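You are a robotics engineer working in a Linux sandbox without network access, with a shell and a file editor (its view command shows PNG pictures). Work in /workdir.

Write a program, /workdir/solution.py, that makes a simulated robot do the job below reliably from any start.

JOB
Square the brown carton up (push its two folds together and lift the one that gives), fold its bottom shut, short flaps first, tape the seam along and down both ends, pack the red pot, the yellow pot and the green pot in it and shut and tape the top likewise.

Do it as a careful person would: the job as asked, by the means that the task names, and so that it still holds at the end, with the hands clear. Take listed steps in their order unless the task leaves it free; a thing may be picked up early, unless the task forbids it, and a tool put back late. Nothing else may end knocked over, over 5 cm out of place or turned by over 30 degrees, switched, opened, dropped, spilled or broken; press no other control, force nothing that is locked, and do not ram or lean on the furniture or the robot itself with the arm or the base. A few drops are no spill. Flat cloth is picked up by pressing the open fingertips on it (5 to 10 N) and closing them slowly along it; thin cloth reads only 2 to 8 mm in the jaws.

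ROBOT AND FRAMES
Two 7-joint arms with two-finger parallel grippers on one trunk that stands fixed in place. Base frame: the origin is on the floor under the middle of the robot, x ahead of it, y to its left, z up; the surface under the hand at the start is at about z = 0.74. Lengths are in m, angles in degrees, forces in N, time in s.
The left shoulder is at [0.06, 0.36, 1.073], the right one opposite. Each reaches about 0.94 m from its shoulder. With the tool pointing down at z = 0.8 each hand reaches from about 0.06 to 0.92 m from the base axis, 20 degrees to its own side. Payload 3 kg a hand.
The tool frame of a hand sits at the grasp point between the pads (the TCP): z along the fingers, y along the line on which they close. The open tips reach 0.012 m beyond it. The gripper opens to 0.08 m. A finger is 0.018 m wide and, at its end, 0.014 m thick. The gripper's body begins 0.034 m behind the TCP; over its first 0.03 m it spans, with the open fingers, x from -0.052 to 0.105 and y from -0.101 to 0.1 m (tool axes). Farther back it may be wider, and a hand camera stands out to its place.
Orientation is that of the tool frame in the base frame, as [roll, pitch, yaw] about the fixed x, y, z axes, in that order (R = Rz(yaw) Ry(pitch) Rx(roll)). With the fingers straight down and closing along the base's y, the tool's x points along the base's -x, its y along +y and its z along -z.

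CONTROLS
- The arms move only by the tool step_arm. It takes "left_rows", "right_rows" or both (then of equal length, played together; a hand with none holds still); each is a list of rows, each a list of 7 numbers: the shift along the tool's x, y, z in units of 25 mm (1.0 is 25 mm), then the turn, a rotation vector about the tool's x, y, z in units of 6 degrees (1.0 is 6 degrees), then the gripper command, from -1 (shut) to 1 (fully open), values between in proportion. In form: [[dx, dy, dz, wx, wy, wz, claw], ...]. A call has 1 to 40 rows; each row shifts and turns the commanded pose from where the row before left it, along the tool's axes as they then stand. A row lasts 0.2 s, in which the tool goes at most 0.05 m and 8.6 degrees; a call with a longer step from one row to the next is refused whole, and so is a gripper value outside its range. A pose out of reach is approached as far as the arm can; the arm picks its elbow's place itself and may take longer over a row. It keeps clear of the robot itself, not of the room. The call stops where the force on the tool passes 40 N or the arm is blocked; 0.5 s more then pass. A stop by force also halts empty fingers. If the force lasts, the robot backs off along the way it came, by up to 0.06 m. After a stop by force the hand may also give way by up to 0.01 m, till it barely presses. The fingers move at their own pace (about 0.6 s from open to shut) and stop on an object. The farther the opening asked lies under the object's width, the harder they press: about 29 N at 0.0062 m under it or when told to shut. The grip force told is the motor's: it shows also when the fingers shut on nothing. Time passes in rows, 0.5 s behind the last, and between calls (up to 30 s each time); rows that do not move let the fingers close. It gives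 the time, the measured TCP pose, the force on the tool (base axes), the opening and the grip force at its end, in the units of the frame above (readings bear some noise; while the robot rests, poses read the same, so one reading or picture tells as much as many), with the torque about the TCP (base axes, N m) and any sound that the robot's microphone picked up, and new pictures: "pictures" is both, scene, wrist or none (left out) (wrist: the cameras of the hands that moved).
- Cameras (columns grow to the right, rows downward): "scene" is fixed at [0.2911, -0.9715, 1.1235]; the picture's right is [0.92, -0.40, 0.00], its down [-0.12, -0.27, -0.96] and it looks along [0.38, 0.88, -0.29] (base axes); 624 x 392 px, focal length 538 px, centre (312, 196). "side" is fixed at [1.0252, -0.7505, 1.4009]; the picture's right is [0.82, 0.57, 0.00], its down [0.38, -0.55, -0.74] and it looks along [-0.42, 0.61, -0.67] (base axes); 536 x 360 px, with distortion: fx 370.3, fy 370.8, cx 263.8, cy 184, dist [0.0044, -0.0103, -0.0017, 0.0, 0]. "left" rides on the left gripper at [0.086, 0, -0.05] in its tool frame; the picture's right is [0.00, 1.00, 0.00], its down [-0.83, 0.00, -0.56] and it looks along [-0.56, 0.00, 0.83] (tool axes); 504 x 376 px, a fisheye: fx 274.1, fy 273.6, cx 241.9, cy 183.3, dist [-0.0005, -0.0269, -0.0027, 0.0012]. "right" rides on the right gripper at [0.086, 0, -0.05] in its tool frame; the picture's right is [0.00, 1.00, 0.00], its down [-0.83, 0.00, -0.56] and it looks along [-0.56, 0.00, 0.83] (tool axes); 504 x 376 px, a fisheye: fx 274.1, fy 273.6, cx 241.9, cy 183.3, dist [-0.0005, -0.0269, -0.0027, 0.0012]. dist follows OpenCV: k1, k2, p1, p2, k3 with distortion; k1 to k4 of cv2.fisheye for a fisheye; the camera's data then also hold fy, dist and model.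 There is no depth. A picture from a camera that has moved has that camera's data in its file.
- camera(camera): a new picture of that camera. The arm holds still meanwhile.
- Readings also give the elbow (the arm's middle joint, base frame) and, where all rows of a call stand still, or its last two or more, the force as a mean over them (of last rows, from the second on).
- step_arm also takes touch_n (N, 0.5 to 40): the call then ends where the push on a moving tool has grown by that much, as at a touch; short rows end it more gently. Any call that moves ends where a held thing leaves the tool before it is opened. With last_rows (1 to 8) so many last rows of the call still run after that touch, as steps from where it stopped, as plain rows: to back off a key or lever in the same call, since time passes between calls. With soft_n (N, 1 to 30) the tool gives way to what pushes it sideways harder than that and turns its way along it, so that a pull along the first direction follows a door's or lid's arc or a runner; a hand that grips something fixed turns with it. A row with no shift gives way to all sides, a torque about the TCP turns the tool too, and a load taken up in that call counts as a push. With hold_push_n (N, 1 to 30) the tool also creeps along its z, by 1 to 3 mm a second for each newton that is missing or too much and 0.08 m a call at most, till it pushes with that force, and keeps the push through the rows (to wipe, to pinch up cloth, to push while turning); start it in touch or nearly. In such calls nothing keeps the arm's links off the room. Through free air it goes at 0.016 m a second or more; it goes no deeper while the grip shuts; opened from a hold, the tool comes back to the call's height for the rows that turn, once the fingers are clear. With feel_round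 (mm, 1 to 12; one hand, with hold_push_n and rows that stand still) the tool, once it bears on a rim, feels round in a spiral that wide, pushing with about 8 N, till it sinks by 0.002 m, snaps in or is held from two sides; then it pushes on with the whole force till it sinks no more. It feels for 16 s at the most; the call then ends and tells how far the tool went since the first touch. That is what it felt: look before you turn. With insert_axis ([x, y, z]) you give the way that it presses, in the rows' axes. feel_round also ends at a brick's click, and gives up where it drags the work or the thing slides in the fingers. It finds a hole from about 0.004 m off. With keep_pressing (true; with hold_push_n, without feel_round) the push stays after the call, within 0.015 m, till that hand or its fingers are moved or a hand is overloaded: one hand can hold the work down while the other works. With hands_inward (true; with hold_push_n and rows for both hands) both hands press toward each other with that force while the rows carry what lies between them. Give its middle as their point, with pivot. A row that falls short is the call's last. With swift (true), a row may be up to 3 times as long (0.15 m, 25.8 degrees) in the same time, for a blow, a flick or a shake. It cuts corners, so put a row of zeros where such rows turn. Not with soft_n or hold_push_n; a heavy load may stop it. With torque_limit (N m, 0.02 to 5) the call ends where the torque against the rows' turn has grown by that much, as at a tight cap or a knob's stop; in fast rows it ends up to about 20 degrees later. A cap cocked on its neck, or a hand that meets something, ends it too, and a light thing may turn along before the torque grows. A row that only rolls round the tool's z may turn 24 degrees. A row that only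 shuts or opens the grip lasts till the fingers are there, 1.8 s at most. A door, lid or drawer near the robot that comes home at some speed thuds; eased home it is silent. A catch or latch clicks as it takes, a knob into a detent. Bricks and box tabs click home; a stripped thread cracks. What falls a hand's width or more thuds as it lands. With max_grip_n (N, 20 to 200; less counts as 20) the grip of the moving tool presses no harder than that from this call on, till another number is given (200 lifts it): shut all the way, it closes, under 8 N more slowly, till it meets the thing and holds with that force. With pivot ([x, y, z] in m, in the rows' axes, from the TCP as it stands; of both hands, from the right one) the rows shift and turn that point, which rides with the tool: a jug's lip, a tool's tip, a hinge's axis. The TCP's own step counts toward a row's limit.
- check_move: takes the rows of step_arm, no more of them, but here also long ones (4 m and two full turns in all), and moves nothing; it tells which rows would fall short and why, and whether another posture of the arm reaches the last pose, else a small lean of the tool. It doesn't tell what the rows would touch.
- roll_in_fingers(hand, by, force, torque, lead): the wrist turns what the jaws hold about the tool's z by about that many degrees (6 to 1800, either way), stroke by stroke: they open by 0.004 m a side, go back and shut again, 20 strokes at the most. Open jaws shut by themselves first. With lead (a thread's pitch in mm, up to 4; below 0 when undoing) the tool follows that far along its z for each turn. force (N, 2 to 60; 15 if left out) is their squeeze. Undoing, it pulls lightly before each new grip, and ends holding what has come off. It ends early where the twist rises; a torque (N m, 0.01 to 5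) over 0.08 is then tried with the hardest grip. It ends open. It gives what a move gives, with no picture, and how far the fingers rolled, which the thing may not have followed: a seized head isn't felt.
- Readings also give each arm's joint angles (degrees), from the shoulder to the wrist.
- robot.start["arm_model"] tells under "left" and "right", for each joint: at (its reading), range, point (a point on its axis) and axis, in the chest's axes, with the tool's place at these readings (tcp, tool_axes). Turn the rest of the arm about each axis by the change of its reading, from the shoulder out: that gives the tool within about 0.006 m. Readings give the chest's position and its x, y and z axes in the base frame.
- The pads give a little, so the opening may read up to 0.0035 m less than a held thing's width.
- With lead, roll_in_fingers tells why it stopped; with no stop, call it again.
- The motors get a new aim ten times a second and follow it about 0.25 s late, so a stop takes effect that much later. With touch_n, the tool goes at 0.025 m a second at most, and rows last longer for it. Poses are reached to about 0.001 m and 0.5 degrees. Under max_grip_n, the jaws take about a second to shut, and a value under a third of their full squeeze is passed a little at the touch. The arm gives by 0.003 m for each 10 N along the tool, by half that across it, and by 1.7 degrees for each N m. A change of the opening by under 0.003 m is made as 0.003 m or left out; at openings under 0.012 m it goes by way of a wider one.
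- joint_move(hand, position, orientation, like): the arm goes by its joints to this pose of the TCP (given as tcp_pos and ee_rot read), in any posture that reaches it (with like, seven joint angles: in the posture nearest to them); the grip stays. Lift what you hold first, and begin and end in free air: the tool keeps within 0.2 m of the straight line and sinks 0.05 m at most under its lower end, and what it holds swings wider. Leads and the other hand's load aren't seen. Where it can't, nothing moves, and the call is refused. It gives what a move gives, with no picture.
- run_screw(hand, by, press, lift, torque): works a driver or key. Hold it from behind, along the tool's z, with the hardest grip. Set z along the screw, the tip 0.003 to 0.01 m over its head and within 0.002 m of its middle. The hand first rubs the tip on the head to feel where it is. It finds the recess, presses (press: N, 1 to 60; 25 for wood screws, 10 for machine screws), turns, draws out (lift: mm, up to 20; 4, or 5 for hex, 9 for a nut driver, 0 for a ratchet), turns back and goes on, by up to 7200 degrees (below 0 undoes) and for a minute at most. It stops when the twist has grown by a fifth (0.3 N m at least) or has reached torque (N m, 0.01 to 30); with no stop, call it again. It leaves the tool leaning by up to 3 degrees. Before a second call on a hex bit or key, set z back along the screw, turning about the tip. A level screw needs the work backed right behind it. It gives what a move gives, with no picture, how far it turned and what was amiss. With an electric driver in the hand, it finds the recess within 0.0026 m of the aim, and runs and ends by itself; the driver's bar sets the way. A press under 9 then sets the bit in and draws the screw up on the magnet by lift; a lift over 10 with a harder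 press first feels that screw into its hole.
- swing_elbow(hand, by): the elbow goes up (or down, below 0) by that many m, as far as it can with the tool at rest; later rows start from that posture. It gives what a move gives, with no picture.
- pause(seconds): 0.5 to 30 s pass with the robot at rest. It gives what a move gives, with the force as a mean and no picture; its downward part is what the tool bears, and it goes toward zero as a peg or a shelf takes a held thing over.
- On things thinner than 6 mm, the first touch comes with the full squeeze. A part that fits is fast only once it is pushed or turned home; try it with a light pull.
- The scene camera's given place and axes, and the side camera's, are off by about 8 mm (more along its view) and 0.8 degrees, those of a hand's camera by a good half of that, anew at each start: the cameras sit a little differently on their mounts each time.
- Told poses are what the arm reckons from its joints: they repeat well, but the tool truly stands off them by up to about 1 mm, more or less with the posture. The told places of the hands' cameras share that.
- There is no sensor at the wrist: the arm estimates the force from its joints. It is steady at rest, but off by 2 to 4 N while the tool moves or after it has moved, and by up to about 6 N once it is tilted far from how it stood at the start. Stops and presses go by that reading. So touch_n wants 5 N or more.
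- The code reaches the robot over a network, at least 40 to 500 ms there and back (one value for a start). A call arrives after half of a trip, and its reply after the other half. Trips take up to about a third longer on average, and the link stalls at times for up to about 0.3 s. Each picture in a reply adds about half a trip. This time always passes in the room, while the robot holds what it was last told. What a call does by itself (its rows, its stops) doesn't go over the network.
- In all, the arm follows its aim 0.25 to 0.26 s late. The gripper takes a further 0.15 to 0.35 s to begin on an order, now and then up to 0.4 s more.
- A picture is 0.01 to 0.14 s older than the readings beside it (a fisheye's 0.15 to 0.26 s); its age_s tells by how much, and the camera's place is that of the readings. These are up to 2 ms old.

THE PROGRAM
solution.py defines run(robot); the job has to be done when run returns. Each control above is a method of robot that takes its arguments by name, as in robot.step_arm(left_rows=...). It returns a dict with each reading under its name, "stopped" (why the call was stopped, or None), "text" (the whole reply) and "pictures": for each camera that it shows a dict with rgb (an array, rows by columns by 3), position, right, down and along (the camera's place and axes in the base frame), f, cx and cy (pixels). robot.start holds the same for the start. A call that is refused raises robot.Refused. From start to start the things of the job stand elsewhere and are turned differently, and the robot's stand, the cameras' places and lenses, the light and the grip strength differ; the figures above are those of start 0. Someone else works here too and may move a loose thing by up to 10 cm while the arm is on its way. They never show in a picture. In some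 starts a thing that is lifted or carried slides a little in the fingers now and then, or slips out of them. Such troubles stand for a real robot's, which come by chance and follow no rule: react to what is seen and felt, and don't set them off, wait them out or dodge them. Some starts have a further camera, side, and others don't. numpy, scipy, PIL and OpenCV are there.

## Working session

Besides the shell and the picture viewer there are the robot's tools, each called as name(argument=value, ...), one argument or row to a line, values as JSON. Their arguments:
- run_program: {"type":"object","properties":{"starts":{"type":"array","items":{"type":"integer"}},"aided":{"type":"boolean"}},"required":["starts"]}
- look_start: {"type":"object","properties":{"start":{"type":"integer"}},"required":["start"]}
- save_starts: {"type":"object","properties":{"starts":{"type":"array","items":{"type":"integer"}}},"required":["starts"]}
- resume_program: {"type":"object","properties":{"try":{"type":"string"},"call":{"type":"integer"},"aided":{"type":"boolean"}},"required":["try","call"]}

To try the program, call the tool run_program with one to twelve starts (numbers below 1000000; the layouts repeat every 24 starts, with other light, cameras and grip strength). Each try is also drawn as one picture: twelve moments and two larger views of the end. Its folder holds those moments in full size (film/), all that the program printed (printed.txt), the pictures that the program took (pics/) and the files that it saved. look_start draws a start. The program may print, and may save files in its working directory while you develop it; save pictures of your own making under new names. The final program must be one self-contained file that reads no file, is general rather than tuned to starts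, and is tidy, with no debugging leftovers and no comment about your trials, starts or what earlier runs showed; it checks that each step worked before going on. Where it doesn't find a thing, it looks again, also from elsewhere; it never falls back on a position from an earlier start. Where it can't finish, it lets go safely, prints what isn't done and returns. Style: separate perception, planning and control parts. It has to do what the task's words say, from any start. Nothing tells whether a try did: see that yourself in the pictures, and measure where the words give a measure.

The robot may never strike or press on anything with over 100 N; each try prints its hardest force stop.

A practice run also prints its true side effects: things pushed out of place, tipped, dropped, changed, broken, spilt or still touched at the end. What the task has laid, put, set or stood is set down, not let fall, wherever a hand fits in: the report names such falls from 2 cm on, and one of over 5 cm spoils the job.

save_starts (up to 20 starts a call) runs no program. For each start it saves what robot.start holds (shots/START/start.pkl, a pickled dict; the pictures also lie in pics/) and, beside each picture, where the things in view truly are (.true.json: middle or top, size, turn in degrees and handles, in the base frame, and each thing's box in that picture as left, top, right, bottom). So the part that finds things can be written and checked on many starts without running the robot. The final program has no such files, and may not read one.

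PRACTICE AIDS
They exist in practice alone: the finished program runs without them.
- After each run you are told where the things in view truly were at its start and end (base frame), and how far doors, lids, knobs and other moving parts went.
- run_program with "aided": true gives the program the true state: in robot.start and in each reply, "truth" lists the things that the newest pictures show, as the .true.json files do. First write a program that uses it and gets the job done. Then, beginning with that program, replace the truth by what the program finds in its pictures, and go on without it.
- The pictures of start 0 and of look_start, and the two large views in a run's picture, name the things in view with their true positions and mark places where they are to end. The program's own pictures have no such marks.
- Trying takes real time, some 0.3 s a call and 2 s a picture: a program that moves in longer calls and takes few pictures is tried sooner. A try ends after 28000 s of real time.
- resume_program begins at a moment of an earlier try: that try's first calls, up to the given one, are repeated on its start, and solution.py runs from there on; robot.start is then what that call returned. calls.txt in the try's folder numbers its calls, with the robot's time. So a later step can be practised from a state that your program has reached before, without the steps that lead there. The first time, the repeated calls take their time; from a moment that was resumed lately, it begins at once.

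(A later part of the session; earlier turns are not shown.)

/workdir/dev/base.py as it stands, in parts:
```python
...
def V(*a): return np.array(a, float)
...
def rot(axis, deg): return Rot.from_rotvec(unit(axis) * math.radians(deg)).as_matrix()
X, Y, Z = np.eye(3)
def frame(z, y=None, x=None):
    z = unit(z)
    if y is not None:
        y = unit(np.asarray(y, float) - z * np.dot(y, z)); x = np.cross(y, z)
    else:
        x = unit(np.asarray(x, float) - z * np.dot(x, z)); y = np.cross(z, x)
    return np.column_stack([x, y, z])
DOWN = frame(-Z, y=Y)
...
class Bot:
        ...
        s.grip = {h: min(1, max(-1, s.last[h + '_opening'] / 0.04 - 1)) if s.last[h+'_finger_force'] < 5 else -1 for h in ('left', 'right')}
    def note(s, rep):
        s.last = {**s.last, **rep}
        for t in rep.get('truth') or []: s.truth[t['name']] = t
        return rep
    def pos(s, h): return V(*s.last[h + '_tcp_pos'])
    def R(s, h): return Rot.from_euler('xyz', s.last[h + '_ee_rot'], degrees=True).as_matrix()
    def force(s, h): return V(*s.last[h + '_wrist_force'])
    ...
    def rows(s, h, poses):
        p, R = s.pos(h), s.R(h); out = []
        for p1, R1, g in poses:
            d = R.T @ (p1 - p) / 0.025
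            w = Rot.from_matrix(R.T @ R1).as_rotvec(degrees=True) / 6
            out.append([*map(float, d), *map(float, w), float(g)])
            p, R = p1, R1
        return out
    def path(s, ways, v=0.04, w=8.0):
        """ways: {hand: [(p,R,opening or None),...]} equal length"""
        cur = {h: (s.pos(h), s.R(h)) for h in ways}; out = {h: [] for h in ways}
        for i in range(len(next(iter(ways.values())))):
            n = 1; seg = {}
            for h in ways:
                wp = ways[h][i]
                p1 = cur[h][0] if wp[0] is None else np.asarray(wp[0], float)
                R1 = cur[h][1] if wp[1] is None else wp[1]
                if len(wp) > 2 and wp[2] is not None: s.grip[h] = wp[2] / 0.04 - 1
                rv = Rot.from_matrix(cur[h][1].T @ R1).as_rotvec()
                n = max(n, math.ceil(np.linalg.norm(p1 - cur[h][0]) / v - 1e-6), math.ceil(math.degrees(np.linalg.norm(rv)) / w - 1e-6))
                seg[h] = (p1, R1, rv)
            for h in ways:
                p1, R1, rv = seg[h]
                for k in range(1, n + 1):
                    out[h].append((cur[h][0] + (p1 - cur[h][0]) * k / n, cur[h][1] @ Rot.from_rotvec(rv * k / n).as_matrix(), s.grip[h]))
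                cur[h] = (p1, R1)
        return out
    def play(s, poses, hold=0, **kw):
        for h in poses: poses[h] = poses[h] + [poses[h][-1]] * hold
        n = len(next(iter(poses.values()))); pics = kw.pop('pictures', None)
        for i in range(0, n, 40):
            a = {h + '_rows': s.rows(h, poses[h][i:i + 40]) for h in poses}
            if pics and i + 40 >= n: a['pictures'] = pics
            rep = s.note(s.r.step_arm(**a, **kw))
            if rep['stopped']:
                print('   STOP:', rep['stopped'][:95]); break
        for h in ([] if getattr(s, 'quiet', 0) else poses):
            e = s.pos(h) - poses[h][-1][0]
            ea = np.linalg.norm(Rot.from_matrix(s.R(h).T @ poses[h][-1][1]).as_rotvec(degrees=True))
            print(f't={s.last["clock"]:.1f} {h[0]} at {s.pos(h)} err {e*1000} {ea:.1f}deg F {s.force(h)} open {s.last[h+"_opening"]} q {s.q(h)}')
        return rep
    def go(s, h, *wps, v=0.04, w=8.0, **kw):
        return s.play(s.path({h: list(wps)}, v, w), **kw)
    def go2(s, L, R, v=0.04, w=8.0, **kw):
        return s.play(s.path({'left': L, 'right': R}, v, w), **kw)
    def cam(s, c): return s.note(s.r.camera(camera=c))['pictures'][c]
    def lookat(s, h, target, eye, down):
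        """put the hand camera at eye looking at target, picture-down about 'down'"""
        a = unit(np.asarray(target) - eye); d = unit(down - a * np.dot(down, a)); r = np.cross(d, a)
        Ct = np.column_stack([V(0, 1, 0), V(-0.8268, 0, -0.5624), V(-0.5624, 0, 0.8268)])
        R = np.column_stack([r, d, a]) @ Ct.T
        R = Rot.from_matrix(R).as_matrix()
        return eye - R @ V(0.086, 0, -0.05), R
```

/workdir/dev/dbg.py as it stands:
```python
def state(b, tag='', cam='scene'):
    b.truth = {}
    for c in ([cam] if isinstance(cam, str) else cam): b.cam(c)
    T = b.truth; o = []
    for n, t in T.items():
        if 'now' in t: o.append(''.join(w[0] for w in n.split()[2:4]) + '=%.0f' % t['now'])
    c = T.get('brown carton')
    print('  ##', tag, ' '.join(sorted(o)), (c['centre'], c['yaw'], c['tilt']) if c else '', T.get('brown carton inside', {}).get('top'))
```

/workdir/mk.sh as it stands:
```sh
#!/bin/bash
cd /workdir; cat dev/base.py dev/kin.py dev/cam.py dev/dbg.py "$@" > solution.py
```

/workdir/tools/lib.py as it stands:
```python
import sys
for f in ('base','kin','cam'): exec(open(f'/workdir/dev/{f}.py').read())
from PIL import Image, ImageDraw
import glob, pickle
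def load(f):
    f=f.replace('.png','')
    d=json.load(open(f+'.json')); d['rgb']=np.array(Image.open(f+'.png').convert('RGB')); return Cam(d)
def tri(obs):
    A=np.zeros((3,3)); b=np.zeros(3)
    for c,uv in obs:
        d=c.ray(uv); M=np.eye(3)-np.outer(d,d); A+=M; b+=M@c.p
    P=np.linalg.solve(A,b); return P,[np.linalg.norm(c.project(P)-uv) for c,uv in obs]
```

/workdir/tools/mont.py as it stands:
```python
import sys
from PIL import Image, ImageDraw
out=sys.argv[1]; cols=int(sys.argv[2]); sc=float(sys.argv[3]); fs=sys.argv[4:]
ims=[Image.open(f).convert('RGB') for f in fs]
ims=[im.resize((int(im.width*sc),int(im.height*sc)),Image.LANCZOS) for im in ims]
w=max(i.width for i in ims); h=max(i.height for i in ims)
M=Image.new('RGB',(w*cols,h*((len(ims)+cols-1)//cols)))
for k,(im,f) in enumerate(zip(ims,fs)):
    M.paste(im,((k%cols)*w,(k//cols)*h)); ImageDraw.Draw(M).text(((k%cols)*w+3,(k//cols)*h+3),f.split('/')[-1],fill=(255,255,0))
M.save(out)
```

View /workdir/v/b.png

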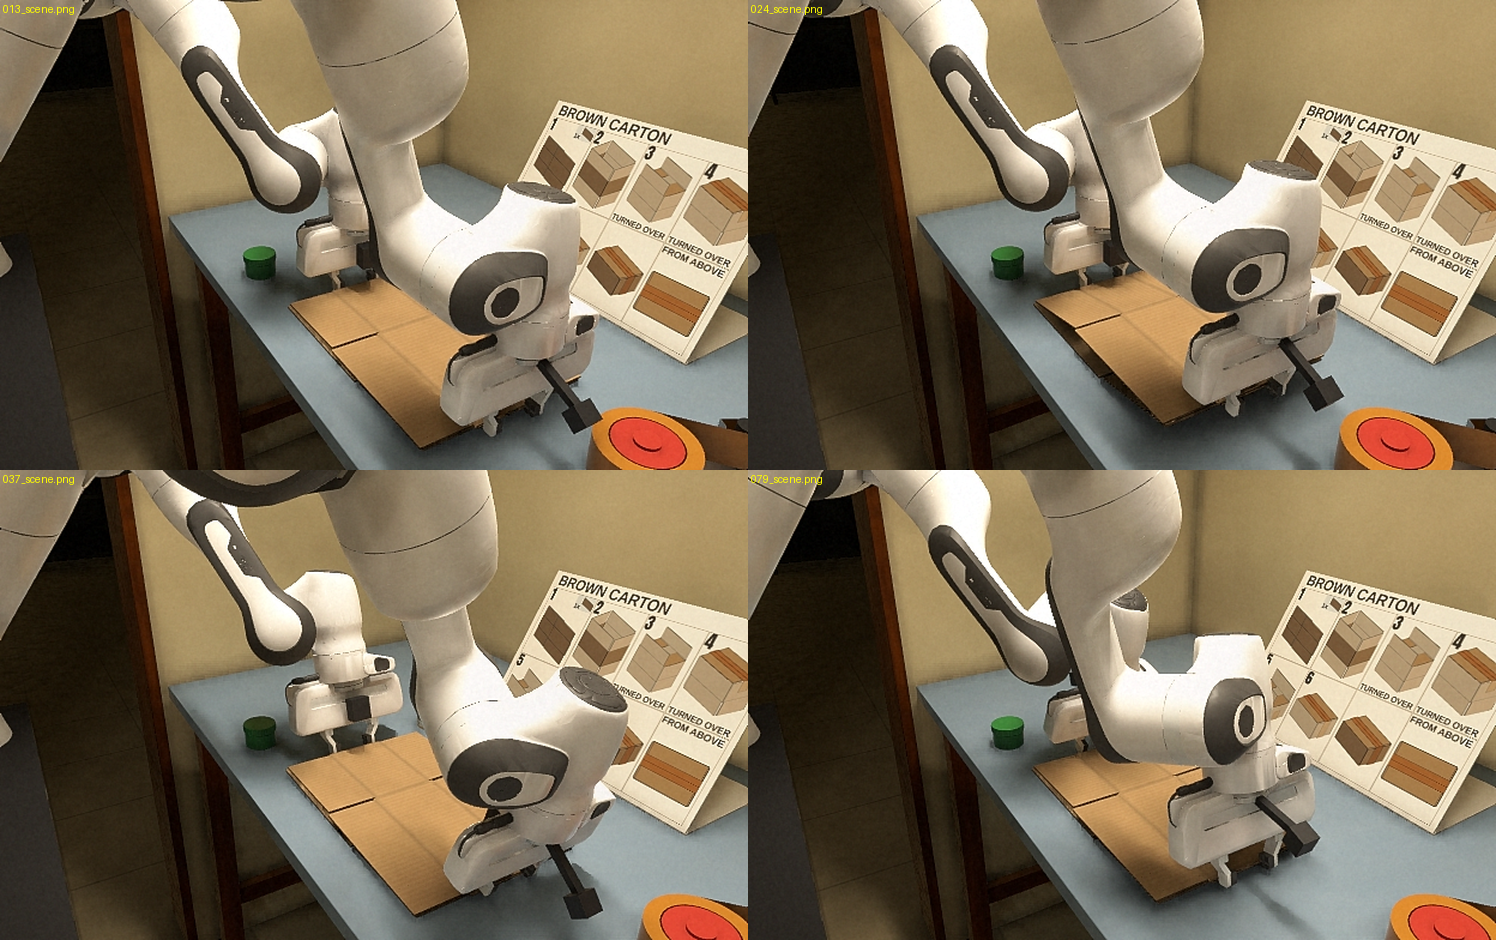

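```bash
cd /workdir; python3 - <<'E'
s=open('/workdir/dev/base.py').read()
s=s.replace("""    def note(s, rep):
""","""        s.cmd = {h: (s.pos(h), s.R(h)) for h in ('left', 'right')}; s.mem = {}
        import glob
        if s.last['clock'] > 0:
            key = s.key()
            for f in sorted(glob.glob('../*/cmd.jsonl'), reverse=True):
                hit = [l for l in open(f) if l.startswith(key)]
                if hit:
                    d = json.loads(hit[-1].split('|')[1]); s.grip = d['grip']; s.mem = d['mem']
                    s.cmd = {h: (np.array(v[0]), np.array(v[1])) for h, v in d['cmd'].items()}; break
            else: print('no cmd record')
    def key(s): return '%.1f %s %s' % (s.last['clock'], s.last['left_tcp_pos'], s.last['right_tcp_pos'])
    def save(s):
        with open('cmd.jsonl', 'a') as f:
            f.write(s.key() + '|' + json.dumps({'grip': s.grip, 'mem': s.mem, 'cmd': {h: (v[0].tolist(), v[1].tolist()) for h, v in s.cmd.items()}}, default=lambda o: o.tolist()) + '\\n')
    def cp(s, h): return s.cmd[h][0].copy()
    def cR(s, h): return s.cmd[h][1].copy()
    def note(s, rep):
""")
s=s.replace("        p, R = s.pos(h), s.R(h); out = []","        p, R = s.cmd[h]; out = []")
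s=s.replace("cur = {h: (s.pos(h), s.R(h)) for h in ways}","cur = {h: s.cmd[h] for h in ways}")
s=s.replace("""            if rep['stopped']:
""","""            short = [k + ': ' + str(v) for k, v in rep.items() if 'out of reach' in k]
            for h in poses:
                s.cmd[h] = (s.pos(h), s.R(h)) if rep['stopped'] or short else poses[h][i:i + 40][-1][:2]
            s.save()
            if short: print('   SHORT:', short); break
            if rep['stopped']:
""")
s=s.replace("    def cam(s, c): return s.note(s.r.camera(camera=c))['pictures'][c]","""    def cam(s, c):
        p = s.note(s.r.camera(camera=c))['pictures'][c]; s.save(); return p
    def wait(s, t): s.note(s.r.pause(seconds=t)); s.save()""")
open('/workdir/dev/base.py','w').write(s)
E
cat > dev/e5.py <<'E'
def run(robot):
    b = Bot(robot); b.quiet = True
    c = b.truth['brown carton']; C = V(*c['centre']); C[2] = 0.74
    a = rot(Z, c['yaw']) @ X
    LF = C - 0.11*a; RF = C + 0.26*a
    RL = frame(-Z, x=-a); RR = frame(-Z, x=a)
    pl = LF - 0.009*a + 0.0135*Z; pr = RF + 0.009*a + 0.0135*Z
    b.go2([(pl - 0.012*a + 0.05*Z, RL, 0.05), (pl - 0.012*a, RL)], [(pr + 0.012*a + 0.05*Z, RR, 0.05), (pr + 0.012*a, RR)], hold=2, v=0.03)
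    def arc(th):
        t = math.radians(th); return pr + 0.15*(a*(math.cos(t) - 1) + Z*max(0, math.sin(t) - 0.035))
    for th, sq in [(2, 0.005), (2, 0.01), (2, 0.015), (6, 0.015), (12, 0.014), (20, 0.008), (30, 0.005), (45, 0.004), (60, 0.003)]:
        b.go2([(pl + sq*a, RL)], [(arc(th) - sq*a, RR)], v=0.004, hold=2)
        state(b, '%d %.3f F %s %s L %s R %s' % (th, sq, b.force('left'), b.force('right'), (b.pos('left') - b.cp('left'))*1000, (b.pos('right') - b.cp('right'))*1000))
    b.go('right', (b.cp('right') + 0.1*a, RR), v=0.01, hold=3)
    state(b, 'released')
    b.wait(10)
    state(b, 'later', ['scene', 'side'])
E
./mk.sh dev/e5.py
```

```text
(no output)
```

run_program(
  starts=[6],
  aided=true,
)

```text
start 6: the program ran to its end; ended at 42 s after 24 calls; force stops 0; side effects: none; picture: runs/011_start6/film.png
truly, at the start (base frame, m): brown carton middle [0.62, -0.145, 0.742], turned -90.0 degrees; red pot middle [0.74, 0.18, 0.76], turned 10.0 degrees; brown carton inside top [0.575, -0.145, 0.818], turned -90.0 degrees; yellow pot middle [0.798, 0.011, 0.76], turned -132.0 degrees; green pot middle [0.5, 0.101, 0.76], turned 128.0 degrees; brown carton back wall middle [0.62, -0.295, 0.751], turned to 178.0 degrees (shut 90.0, open 0.0); brown carton back top flap middle [0.709, -0.295, 0.751], turned to 0.0 degrees (shut 90.0, open 0.0); brown carton right wall middle [0.62, -0.33, 0.744], turned to 2.0 degrees (shut 90.0, open 0.0); brown carton back bottom flap middle [0.531, -0.295, 0.751], turned to 0.0 degrees (shut 90.0, open 0.0); brown carton right top flap middle [0.705, -0.33, 0.744], turned to -0.0 degrees (shut 90.0, open 0.0); brown carton right bottom flap middle [0.535, -0.33, 0.744], turned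 to -0.0 degrees (shut 90.0, open 0.0); brown carton left wall middle [0.62, -0.11, 0.748], turned to 2.0 degrees (shut 90.0, open 0.0); brown carton front top flap middle [0.709, -0.145, 0.742], turned to 0.0 degrees (shut 90.0, open 0.0); brown carton front bottom flap middle [0.531, -0.145, 0.742], turned to 0.0 degrees (shut 90.0, open 0.0); brown carton left top flap middle [0.705, -0.11, 0.748], turned to 0.0 degrees (shut 90.0, open 0.0); brown carton left bottom flap middle [0.535, -0.11, 0.748], turned to 0.0 degrees (shut 90.0, open 0.0)
truly, at the end (base frame, m): brown carton middle [0.62, -0.15, 0.742], turned -90.0 degrees; red pot middle [0.74, 0.18, 0.76], turned 10.0 degrees; brown carton inside top [0.575, -0.15, 0.818], turned -90.0 degrees; yellow pot middle [0.798, 0.011, 0.76], turned -132.0 degrees; green pot middle [0.5, 0.101, 0.76], turned 128.0 degrees; brown carton left wall middle [0.62, -0.11, 0.77], turned to 19.4 degrees (shut 90.0, open 0.0); brown carton left bottom flap middle [0.535, -0.11, 0.77], turned to 0.0 degrees (shut 90.0, open 0.0); brown carton left top flap middle [0.705, -0.111, 0.77], turned to 0.0 degrees (shut 90.0, open 0.0); brown carton front bottom flap middle [0.531, -0.15, 0.742], turned to 0.0 degrees (shut 90.0, open 0.0); brown carton front top flap middle [0.709, -0.15, 0.742], turned to 0.0 degrees (shut 90.0, open 0.0); brown carton right wall middle [0.62, -0.332, 0.767], turned to 19.4 degrees (shut 90.0, open 0.0); red tape gun middle [0.639, -0.556, 0.769], turned 10.0 degrees; brown carton back wall middle [0.62, -0.292, 0.795], turned to 160.6 degrees (shut 90.0, open 0.0); brown carton right top flap middle [0.704, -0.332, 0.767], turned to -0.0 degrees (shut 90.0, open 0.0); brown carton right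 bottom flap middle [0.535, -0.332, 0.767], turned to -0.0 degrees (shut 90.0, open 0.0); brown carton back top flap middle [0.708, -0.292, 0.795], turned to 0.0 degrees (shut 90.0, open 0.0)
truly, parts that move: brown carton back wall turns from 90 (shut) to 0 (open) degrees: 178 at the start, 115.9 to 178 on the way, 160.6 at the end; brown carton back top flap turns from 90 (shut) to 0 (open) degrees: 0 at the start, 0 to 0 on the way, 0 at the end; brown carton right wall turns from 90 (shut) to 0 (open) degrees: 2 at the start, 2 to 64.1 on the way, 19.4 at the end; brown carton back bottom flap turns from 90 (shut) to 0 (open) degrees: 0 at the start, 0 to 0 on the way, 0 at the end; brown carton right top flap turns from 90 (shut) to 0 (open) degrees: -0 at the start, -0 to -0 on the way, -0 at the end; brown carton right bottom flap turns from 90 (shut) to 0 (open) degrees: -0 at the start, -0 to -0 on the way, -0 at the end; brown carton left wall turns from 90 (shut) to 0 (open) degrees: 2 at the start, 2 to 64.1 on the way, 19.4 at the end; brown carton front top flap turns from 90 (shut) to 0 (open) degrees: 0 at the start, 0 to 0 on the way, 0 at the end
  ## 2 0.005 F [-1.6  9.7  1.9] [  0.9 -10.1   0.6] L [ 1.6  4.4 -0.5] R [-0.2    -4.8914 -0.1   ] bb=0 bt=0 bw=178 fb=0 ft=0 lb=0 lt=0 lw=2 rb=-0 rw=2 ([0.621, -0.145, 0.742], -90.0, 0) [0.577, -0.145, 0.818]
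  ## 2 0.010 F [-1.8 18.5  2.7] [  1.1 -18.6   0. ] L [ 1.7  9.3 -0.4] R [-0.7    -9.6914  0.5   ] bb=0 bt=0 bw=178 fb=0 ft=0 lb=0 lt=0 lw=2 rb=-0 rw=2 ([0.621, -0.145, 0.742], -90.0, 0) [0.577, -0.145, 0.819]
  ## 2 0.015 F [-2.7 28.6  5.2] [  0.9 -29.1   0.3] L [ 3.1 14.3 -0.4] R [ -0.3    -14.4914   0.9   ] bb=0 bt=0 bw=178 fb=0 ft=0 lb=0 lt=0 lw=2 rb=-0 rw=2 ([0.622, -0.145, 0.742], -90.0, 0) [0.578, -0.145, 0.818]
  ## 6 0.015 F [-2.5 29.   5.2] [  2.1 -28.8   1.5] L [ 3.1 14.4 -0.4] R [ -0.5    -14.4217   1.4707] bb=0 bw=173 fb=0 ft=0 lb=0 lt=0 lw=7 rb=-0 rt=-0 rw=7 ([0.622, -0.145, 0.742], -90.0, 0) [0.578, -0.145, 0.818]
  ## 12 0.014 F [-1.4 27.5  4.6] [  0.3 -25.6   3.3] L [ 3.  13.6 -0.4] R [  0.3    -12.4779   2.5632] bb=0 bw=165 fb=0 ft=0 lb=0 lt=0 lw=15 rb=-0 rt=-0 rw=15 ([0.623, -0.145, 0.742], -90.0, 0) [0.578, -0.145, 0.818]
  ## 20 0.008 F [-0.3 14.9  1.5] [  1.  -15.3   3.4] L [ 2.   7.4 -0.5] R [ 0.4    -6.5461  2.347 ] bb=0 bt=0 bw=157 fb=0 ft=0 lb=0 lt=0 lw=23 rb=-0 rt=-0 rw=23 ([0.622, -0.146, 0.742], -90.0, 0) [0.577, -0.146, 0.818]
  ## 30 0.005 F [-0.2  9.1  0.4] [ 0.2 -9.3  3.6] L [ 0.8  4.9 -0.5] R [ 0.7    -3.3962  2.15  ] bb=0 bt=0 bw=147 fb=0 ft=0 lb=0 lt=0 lw=33 rb=-0 rt=-0 rw=33 ([0.621, -0.146, 0.742], -90.0, 0) [0.577, -0.146, 0.818]
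  ## 45 0.004 F [-0.6  6.5 -0.3] [ 0.5 -5.3  3.8] L [ 0.4  3.6 -0.9] R [ 0.5   -2.134  1.784] bb=0 bt=0 bw=132 fb=0 ft=0 lb=0 lt=0 lw=48 rb=-0 rt=-0 rw=48 ([0.621, -0.147, 0.742], -90.0, 0) [0.576, -0.147, 0.818]
  ## 60 0.003 F [-1.6 15.8 10. ] [  1.6 -13.    1.4] L [3.5 6.  4.8] R [-0.     -5.9     1.3462] bb=0 bt=0 bw=116 fb=0 ft=0 lb=0 lt=0 lw=64 rb=-0 rt=-0 rw=64 ([0.622, -0.155, 0.742], -91.0, 0) [0.578, -0.154, 0.818]
  ## released bt=0 bw=161 fb=0 ft=0 lb=0 lt=0 lw=19 rb=-0 rt=-0 rw=19 ([0.62, -0.15, 0.742], -90.0, 0) [0.575, -0.15, 0.818]
  ## later bt=0 bw=161 fb=0 ft=0 lb=0 lt=0 lw=19 rb=-0 rt=-0 rw=19 ([0.62, -0.15, 0.742], -90.0, 0) [0.575, -0.15, 0.818]
```

```bash
cd /workdir
cat > dev/e6.py <<'E'
def gun_pose(P, pull, up, a):
    """roller centre P; a = lean (negative: handle leans toward pull)"""
    t = math.radians(a); u = -up*math.cos(t) + pull*math.sin(t); n = -pull*math.cos(t) - up*math.sin(t)
    return P - 0.179*u + 0.036*n, frame(-np.cross(u, n), y=n)
def run(robot):
    b = Bot(robot)
    b.cam('scene'); b.cam('right')
    b.go('right', (V(0.58,-0.5,0.95), DOWN), pictures='wrist')
    g = b.truth['red tape gun']; u = rot(Z, g['yaw']) @ X; n = np.cross(Z, u)
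    gp = V(*g['handles'][0]) + 0.052*u; R = frame(-Z, y=n)
    b.go('right', (gp + 0.1*Z, R, 0.045), (gp, R), hold=1, v=0.03)
    b.go('right', (None, None, 0.0), hold=5)
    b.go('right', (gp + 0.25*Z, R), v=0.02)
    P = V(0.71, -0.27, 0.7525 + 0.012)
    p, R = gun_pose(P + 0.05*Z, -X, Z, -30)
    b.go('right', (p + V(0,-0.1,0.03), R), (p, R), v=0.03, w=6, hold=1)
    b.go('left', (V(0.62,-0.07,0.9), rot(X,-30)@DOWN@rot(Z,-90), 0.05), (V(0.62,-0.07,0.766), None), hold=1)
    b.go('left', (V(0.62,-0.07,0.757), None), v=0.005, hold=1, pictures='both')
    b.go('right', gun_pose(P - 0.003*Z, -X, Z, -30), v=0.008, hold=2, pictures='both')
    for dx in (0.03, 0.08, 0.13):
        rep = b.go('right', gun_pose(P - 0.003*Z - dx*X, -X, Z, -30), v=0.008, hold=2, pictures='both')
        b.cam('left')
    print(rep['text'][-600:])
    rep = b.go('right', gun_pose(P + 0.04*Z - dx*X, -X, Z, -30), v=0.008, hold=2, pictures='both')
    b.cam('left'); b.cam('side')
    print([t for n, t in b.truth.items() if 'tape' in n])
E
./mk.sh dev/e6.py
```

```text
(no output)
```

run_program(
  starts=[6],
  aided=true,
)

```text
start 6: the program ran to its end; ended at 37 s after 19 calls; force stops 0; side effects: mail carton left is still touched; mail gun is still touched; picture: runs/012_start6/film.png
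truly, at the start (base frame, m): brown carton middle [0.62, -0.145, 0.742], turned -90.0 degrees; red pot middle [0.74, 0.18, 0.76], turned 10.0 degrees; brown carton inside top [0.575, -0.145, 0.818], turned -90.0 degrees; yellow pot middle [0.798, 0.011, 0.76], turned -132.0 degrees; green pot middle [0.5, 0.101, 0.76], turned 128.0 degrees; brown carton back wall middle [0.62, -0.295, 0.751], turned to 178.0 degrees (shut 90.0, open 0.0); brown carton back top flap middle [0.709, -0.295, 0.751], turned to 0.0 degrees (shut 90.0, open 0.0); brown carton right wall middle [0.62, -0.33, 0.744], turned to 2.0 degrees (shut 90.0, open 0.0); brown carton back bottom flap middle [0.531, -0.295, 0.751], turned to 0.0 degrees (shut 90.0, open 0.0); brown carton right top flap middle [0.705, -0.33, 0.744], turned to -0.0 degrees (shut 90.0, open 0.0); brown carton right bottom flap middle [0.535, -0.33, 0.744], turned to -0.0 degrees (shut 90.0, open 0.0); brown carton left wall middle [0.62, -0.11, 0.748], turned to 2.0 degrees (shut 90.0, open 0.0); brown carton front top flap middle [0.709, -0.145, 0.742], turned to 0.0 degrees (shut 90.0, open 0.0); brown carton front bottom flap middle [0.531, -0.145, 0.742], turned to 0.0 degrees (shut 90.0, open 0.0); brown carton left top flap middle [0.705, -0.11, 0.748], turned to 0.0 degrees (shut 90.0, open 0.0); brown carton left bottom flap middle [0.535, -0.11, 0.748], turned to 0.0 degrees (shut 90.0, open 0.0)
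truly, at the end (base frame, m): red pot middle [0.74, 0.18, 0.76], turned 10.0 degrees; brown carton inside top [0.576, -0.145, 0.818], turned -90.0 degrees; yellow pot middle [0.798, 0.011, 0.76], turned -132.0 degrees; green pot middle [0.5, 0.101, 0.76], turned 128.0 degrees; brown carton left wall middle [0.621, -0.11, 0.748], turned to 2.0 degrees (shut 90.0, open 0.0); red tape gun middle [0.557, -0.269, 0.95], turned 0.0 degrees; brown carton left bottom flap middle [0.536, -0.11, 0.748], turned to 0.0 degrees (shut 90.0, open 0.0); brown carton left top flap middle [0.706, -0.111, 0.748], turned to 0.0 degrees (shut 90.0, open 0.0); brown carton front bottom flap middle [0.532, -0.145, 0.742], turned to 0.1 degrees (shut 90.0, open 0.0); brown carton front top flap middle [0.71, -0.146, 0.742], turned to 0.1 degrees (shut 90.0, open 0.0); brown carton back wall middle [0.62, -0.295, 0.751], turned to 178.0 degrees (shut 90.0, open 0.0); brown carton back bottom flap middle [0.532, -0.295, 0.751], turned to 0.0 degrees (shut 90.0, open 0.0); brown carton right bottom flap middle [0.535, -0.33, 0.744], turned to -0.0 degrees (shut 90.0, open 0.0); brown carton back top flap middle [0.709, -0.296, 0.751], turned to 0.4 degrees (shut 90.0, open 0.0); brown carton right wall middle [0.62, -0.331, 0.744], turned to 2.0 degrees (shut 90.0, open 0.0); brown carton right top flap middle [0.705, -0.331, 0.744], turned to -0.0 degrees (shut 90.0, open 0.0)
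truly, parts that move: brown carton back wall turns from 90 (shut) to 0 (open) degrees: 178 at the start, 178 to 178 on the way, 178 at the end; brown carton back top flap turns from 90 (shut) to 0 (open) degrees: 0 at the start, 0 to 0.6 on the way, 0.4 at the end; brown carton right wall turns from 90 (shut) to 0 (open) degrees: 2 at the start, 2 to 2 on the way, 2 at the end; brown carton back bottom flap turns from 90 (shut) to 0 (open) degrees: 0 at the start, 0 to 0 on the way, 0 at the end; brown carton right top flap turns from 90 (shut) to 0 (open) degrees: -0 at the start, -0.1 to -0 on the way, -0 at the end; brown carton right bottom flap turns from 90 (shut) to 0 (open) degrees: -0 at the start, -0 to -0 on the way, -0 at the end; brown carton left wall turns from 90 (shut) to 0 (open) degrees: 2 at the start, 2 to 2 on the way, 2 at the end; brown carton front top flap turns from 90 (shut) to 0 (open) degrees: 0 at the start, 0 to 0.1 on the way, 0.1 at the end
997  0.9501] err [-0.1  0.3  0.1] 0.1deg F [0.2 0.4 0.9] open 0.08 q [ -8.5   7.7  -6.6 128.2   1.5  44.1 -16.2]
t=5.3 r at [ 0.6002 -0.5797  0.7693] err [-1.01    0.2703  0.3   ] 0.1deg F [ 0.2 -0.2  0.8] open 0.0448 q [-16.8  35.5  -5.  118.1   6.3  26.7 -36.3]
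t=7.7 r at [ 0.6002 -0.5796  0.7694] err [-1.01    0.3703  0.4   ] 0.2deg F [-0.4  0.3  0.3] open 0.022 q [-16.7  35.5  -5.  118.    6.2  26.8 -36.2]
t=11.2 r at [ 0.601  -0.5799  1.0185] err [-0.21    0.0703 -0.5   ] 0.5deg F [ 0.6  0.9 -3.2] open 0.022 q [-14.7   9.4  -7.6 114.6   1.   56.5 -32.6]
t=16.8 r at [ 0.6512 -0.2703  0.9869] err [-0.4769 -0.3    -0.6185] 0.2deg F [-1.3  2.  -6. ] open 0.022 q [-18.9  32.5   7.6 107.9  77.8  95.    9.8]
t=20.9 l at [ 0.6196 -0.0701  0.7657] err [-0.4 -0.1 -0.3] 0.1deg F [-1.   0.1 -0.3] open 0.05 q [23.6 49.9 14.2 96.8 39.7 22.9 85.8]
t=22.3 l at [ 0.6201 -0.0703  0.7626] err [ 0.1 -0.3  5.6] 0.1deg F [-5.1  2.3 12.4] open 0.05 q [23.5 50.5 14.3 96.3 39.8 22.8 85.6]
t=25.0 r at [ 0.6517 -0.2694  0.9383] err [0.0231 0.6    3.7815] 1.3deg F [-1.   2.6  5.4] open 0.022 q [-18.6  38.5   7.5 105.6  77.   94.    4.9]
t=27.1 r at [ 0.6219 -0.2688  0.9381] err [0.2231 1.2    3.5815] 1.6deg F [1.2 1.6 4.2] open 0.022 q [-19.3  34.8   7.3 112.1  76.7  94.    1.7]
t=30.2 r at [ 0.5719 -0.2694  0.9382] err [0.2231 0.6    3.6815] 1.8deg F [1.2 1.8 4.2] open 0.022 q [-20.4  29.2   6.9 121.9  75.8  94.3  -2.7]
t=33.3 r at [ 0.5218 -0.2692  0.9378] err [0.1231 0.8    3.2815] 1.9deg F [0.1 2.3 5.8] open 0.022 q [-21.4  23.9   6.2 131.   74.8  94.6  -6.9]
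.5, 50.6, 14.3, 96.2, 39.7, 22.9, 85.5]
left_elbow: [0.322, 0.224, 1.2118]
right_tcp_pos: [0.5218, -0.2692, 0.9378]
right_ee_rot: [89.7, -58.1, -179.7]
right_wrist_force: [0.1, 2.3, 5.8]
right_mean force: [-0.09, 2.4, 5.64]
right_wrist_torque: [-0.22, -0.66, -0.34]
right_opening: 0.022
right_finger_force: 43.1
right_joint angles: [-21.4, 23.9, 6.2, 131.0, 74.8, 94.6, -6.9]
right_elbow: [0.2521, -0.4259, 1.3289]
right joints allow a turn about the tool's z of: [120.0, -200.0]
chest position: [-0.0003, -0.0001, 1.0729]
chest axes: [[1.0, 0.0, 0.0004], [0.0, 1.0, -0.0001], [-0.0004, 0.0001, 1.0]]
t=36.1 r at [ 0.5207 -0.27    0.9777] err [-0.9769  0.      0.1815] 0.2deg F [-0.8  2.4 -5.6] open 0.022 q [-21.7  17.8   6.3 133.   75.3  96.1  -1.2]
[{'name': 'red tape gun', 'centre': [0.557, -0.269, 0.95], 'size': [0.307, 0.125, 0.058], 'yaw': 0.0, 'tilt': 90, 'foot_top_z': [0.786, 1.114], 'handles': [[0.495, -0.27, 1.022]]}]
```

```bash
cd /workdir; P=runs/012_start6/pics; python3 tools/mont.py v/b.png 3 1 $(ls $P/*_scene.png | tail -n 3) $(ls $P/*_left.png | tail -n 2) $(ls $P/*_side.png | tail -n 1)
```

```text
(no output)
```

View /workdir/v/b.png

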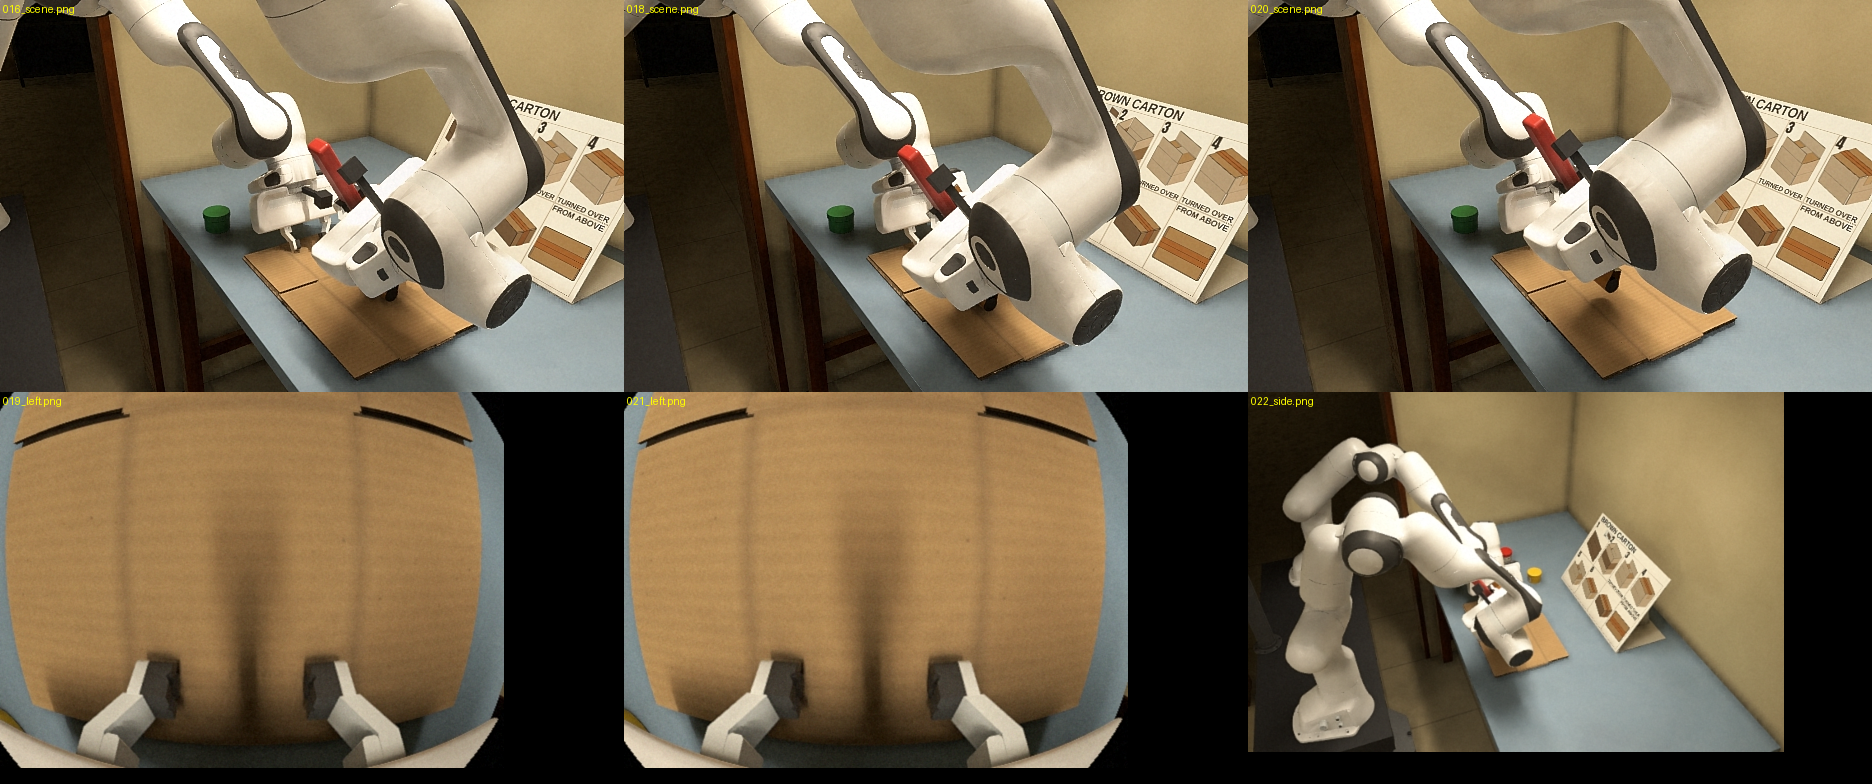

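```bash
cd /workdir; head -9 runs/012_start6/calls.txt | tail -4; python3 - <<'E'
s=open('/workdir/dev/e6.py').read()
s=s[:s.index('def run')]+'''
def run(robot):
    b = Bot(robot)
    for y, a, dz in [(-0.11, -45, 0.005), (-0.11, 0, 0.005), (-0.11, 30, 0.005)]:
        P = V(0.665, y, 0.7495 + 0.012)
        if a == -45: b.go('left', b.lookat('left', V(0.62,-0.11,0.77), V(0.6, 0.06, 0.87), Z+Y))
        b.go('right', gun_pose(P + 0.03*Z, -X, Z, a), v=0.03, w=6)
        b.go('right', gun_pose(P - dz*Z, -X, Z, a), v=0.008, hold=5)
        rep = b.go('right', gun_pose(P - dz*Z - 0.08*X, -X, Z, a), v=0.005, hold=2)
        b.cam('left')
        rep = b.go('right', gun_pose(P + 0.03*Z - 0.08*X, -X, Z, a), v=0.008, hold=2)
        b.cam('left')
'''
open('/workdir/dev/e6.py','w').write(s)
E
./mk.sh dev/e6.py
```

```text
6 11.2 s step_arm
7 16.8 s step_arm
8 20.9 s step_arm
9 22.3 s step_arm
```

resume_program(
  try="012_start6",
  call=7,
)

```text
start 6: the program ran to its end; ended at 56 s after 19 calls; force stops 0; side effects: mail gun is still touched; picture: runs/013_start6/film.png
truly, at the start (base frame, m): brown carton middle [0.62, -0.145, 0.742], turned -90.0 degrees; red pot middle [0.74, 0.18, 0.76], turned 10.0 degrees; brown carton inside top [0.575, -0.145, 0.818], turned -90.0 degrees; yellow pot middle [0.798, 0.011, 0.76], turned -132.0 degrees; green pot middle [0.5, 0.101, 0.76], turned 128.0 degrees; brown carton back wall middle [0.62, -0.295, 0.751], turned to 178.0 degrees (shut 90.0, open 0.0); brown carton back top flap middle [0.709, -0.295, 0.751], turned to 0.0 degrees (shut 90.0, open 0.0); brown carton right wall middle [0.62, -0.33, 0.744], turned to 2.0 degrees (shut 90.0, open 0.0); brown carton back bottom flap middle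 [0.531, -0.295, 0.751], turned to 0.0 degrees (shut 90.0, open 0.0); brown carton right top flap middle [0.705, -0.33, 0.744], turned to -0.0 degrees (shut 90.0, open 0.0); brown carton right bottom flap middle [0.535, -0.33, 0.744], turned to -0.0 degrees (shut 90.0, open 0.0); brown carton left wall middle [0.62, -0.11, 0.748], turned to 2.0 degrees (shut 90.0, open 0.0); brown carton front top flap middle [0.709, -0.145, 0.742], turned to 0.0 degrees (shut 90.0, open 0.0); brown carton front bottom flap middle [0.531, -0.145, 0.742], turned to 0.0 degrees (shut 90.0, open 0.0); brown carton left top flap middle [0.705, -0.11, 0.748], turned to 0.0 degrees (shut 90.0, open 0.0); brown carton left bottom flap middle [0.535, -0.11, 0.748], turned to 0.0 degrees (shut 90.0, open 0.0)
truly, at the end (base frame, m): brown carton middle [0.541, -0.148, 0.742], turned -89.0 degrees; red pot middle [0.74, 0.18, 0.76], turned 10.0 degrees; brown carton inside top [0.496, -0.149, 0.818], turned -89.0 degrees; yellow pot middle [0.798, 0.011, 0.76], turned -132.0 degrees; green pot middle [0.5, 0.101, 0.76], turned 128.0 degrees; red tape gun middle [0.7, -0.11, 0.883], turned -178.0 degrees; brown carton left top flap middle [0.625, -0.111, 0.748], turned to 0.2 degrees (shut 90.0, open 0.0); brown carton left wall middle [0.54, -0.113, 0.748], turned to 2.0 degrees (shut 90.0, open 0.0); brown carton front top flap middle [0.629, -0.146, 0.742], turned to 0.1 degrees (shut 90.0, open 0.0); brown carton left bottom flap middle [0.455, -0.114, 0.748], turned to 0.0 degrees (shut 90.0, open 0.0); brown carton front bottom flap middle [0.452, -0.149, 0.742], turned to 0.1 degrees (shut 90.0, open 0.0); brown carton back top flap middle [0.632, -0.296, 0.751], turned to 0.0 degrees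 (shut 90.0, open 0.0); brown carton back wall middle [0.543, -0.298, 0.751], turned to 178.0 degrees (shut 90.0, open 0.0); brown carton right top flap middle [0.629, -0.331, 0.744], turned to 0.0 degrees (shut 90.0, open 0.0); leaflet middle [0.994, -0.23, 0.873], turned -90.0 degrees; brown carton right wall middle [0.544, -0.333, 0.744], turned to 2.0 degrees (shut 90.0, open 0.0)
truly, parts that move: brown carton back wall turns from 90 (shut) to 0 (open) degrees: 178 at the start, 178 to 178 on the way, 178 at the end; brown carton back top flap turns from 90 (shut) to 0 (open) degrees: 0 at the start, 0 to 0 on the way, 0 at the end; brown carton right wall turns from 90 (shut) to 0 (open) degrees: 2 at the start, 2 to 2 on the way, 2 at the end; brown carton back bottom flap turns from 90 (shut) to 0 (open) degrees: 0 at the start, 0 to 0 on the way, 0 at the end; brown carton right top flap turns from 90 (shut) to 0 (open) degrees: -0 at the start, -0 to -0 on the way, 0 at the end; brown carton right bottom flap turns from 90 (shut) to 0 (open) degrees: -0 at the start, -0 to -0 on the way, -0 at the end; brown carton left wall turns from 90 (shut) to 0 (open) degrees: 2 at the start, 2 to 2 on the way, 2 at the end; brown carton front top flap turns from 90 (shut) to 0 (open) degrees: 0 at the start, 0 to 0.1 on the way, 0.1 at the end
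no cmd record
t=19.5 l at [ 0.6254 -0.0358  0.8612] err [0.8398 0.0868 1.1261] 0.3deg F [-1.8 -0.3  0.4] open 0.08 q [ 11.9  39.6  21.6 100.   23.3  37.7 -60.9]
t=21.6 r at [ 0.5648 -0.1097  0.9434] err [ 0.9163  0.3    -0.128 ] 0.5deg F [-0.8  0.3 -4.1] open 0.022 q [-10.   26.7  16.3 126.3  91.   81.3 -17. ]
t=24.4 r at [ 0.5652 -0.1091  0.9128] err [1.3163 0.9    4.272 ] 1.5deg F [-0.6  1.2  2.6] open 0.022 q [ -9.5  31.3  15.7 124.3  90.2  80.8 -21.5]
t=28.7 r at [ 0.4862 -0.1088  0.9122] err [2.3163 1.2    3.672 ] 1.6deg F [-0.3  2.7  3. ] open 0.022 q [-10.5  23.7  17.  138.4  92.8  81.8 -28.3]
t=31.1 r at [ 0.4854 -0.1093  0.9441] err [1.5163 0.7    0.572 ] 0.3deg F [-0.8  1.8 -6.3] open 0.022 q [-11.1  18.1  17.7 140.5  93.5  82.7 -23.1]
t=33.9 r at [ 0.7021 -0.1097  0.9702] err [ 1.1  0.3 -0.3] 0.3deg F [-0.5  2.  -6. ] open 0.022 q [-8.  40.5 15.2 98.2 86.2 80.1 42. ]
t=36.7 r at [ 0.7037 -0.1087  0.9455] err [ 2.7  1.3 10. ] 0.3deg F [ 1.1  1.5 18.2] open 0.022 q [-6.4 43.5 13.3 96.5 86.5 80.7 41. ]
t=41.0 r at [ 0.6245 -0.1079  0.9453] err [3.5 2.1 9.8] 0.2deg F [ 2.3  2.8 18.8] open 0.022 q [ -8.4  33.5  14.9 114.3  89.1  81.   33.1]
t=43.4 r at [ 0.6222 -0.1095  0.971 ] err [1.2 0.5 0.5] 0.1deg F [-1.   1.4 -6. ] open 0.022 q [ -9.   29.8  15.4 116.   89.3  81.2  35. ]
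t=45.7 r at [ 0.7869 -0.1104  0.9286] err [ 1.2231 -0.4     0.0815] 0.1deg F [-0.7  1.5 -3.9] open 0.022 q [-4.4 59.4 12.8 71.2 83.  81.2 80.3]
t=48.4 r at [ 0.7884 -0.109   0.9   ] err [2.7231 1.     6.4815] 1.6deg F [2.3 2.8 9. ] open 0.022 q [-4.  63.1 12.7 68.4 82.6 81.  81. ]
t=52.8 r at [ 0.7094 -0.1088  0.899 ] err [3.7231 1.2    5.4815] 1.8deg F [3.6 1.6 6.4] open 0.022 q [-5.8 49.9 12.8 92.5 85.8 80.5 70.2]
t=55.2 r at [ 0.7071 -0.1097  0.9282] err [ 1.4231  0.3    -0.3185] 0.2deg F [-1.1  2.2 -4.8] open 0.022 q [-6.5 46.  13.5 95.  86.2 80.6 70. ]
```

```bash
cd /workdir; P=runs/013_start6/pics; python3 tools/mont.py v/b.png 3 1 $(ls $P/*_left.png | tail -n 6)
```

```text
(no output)
```

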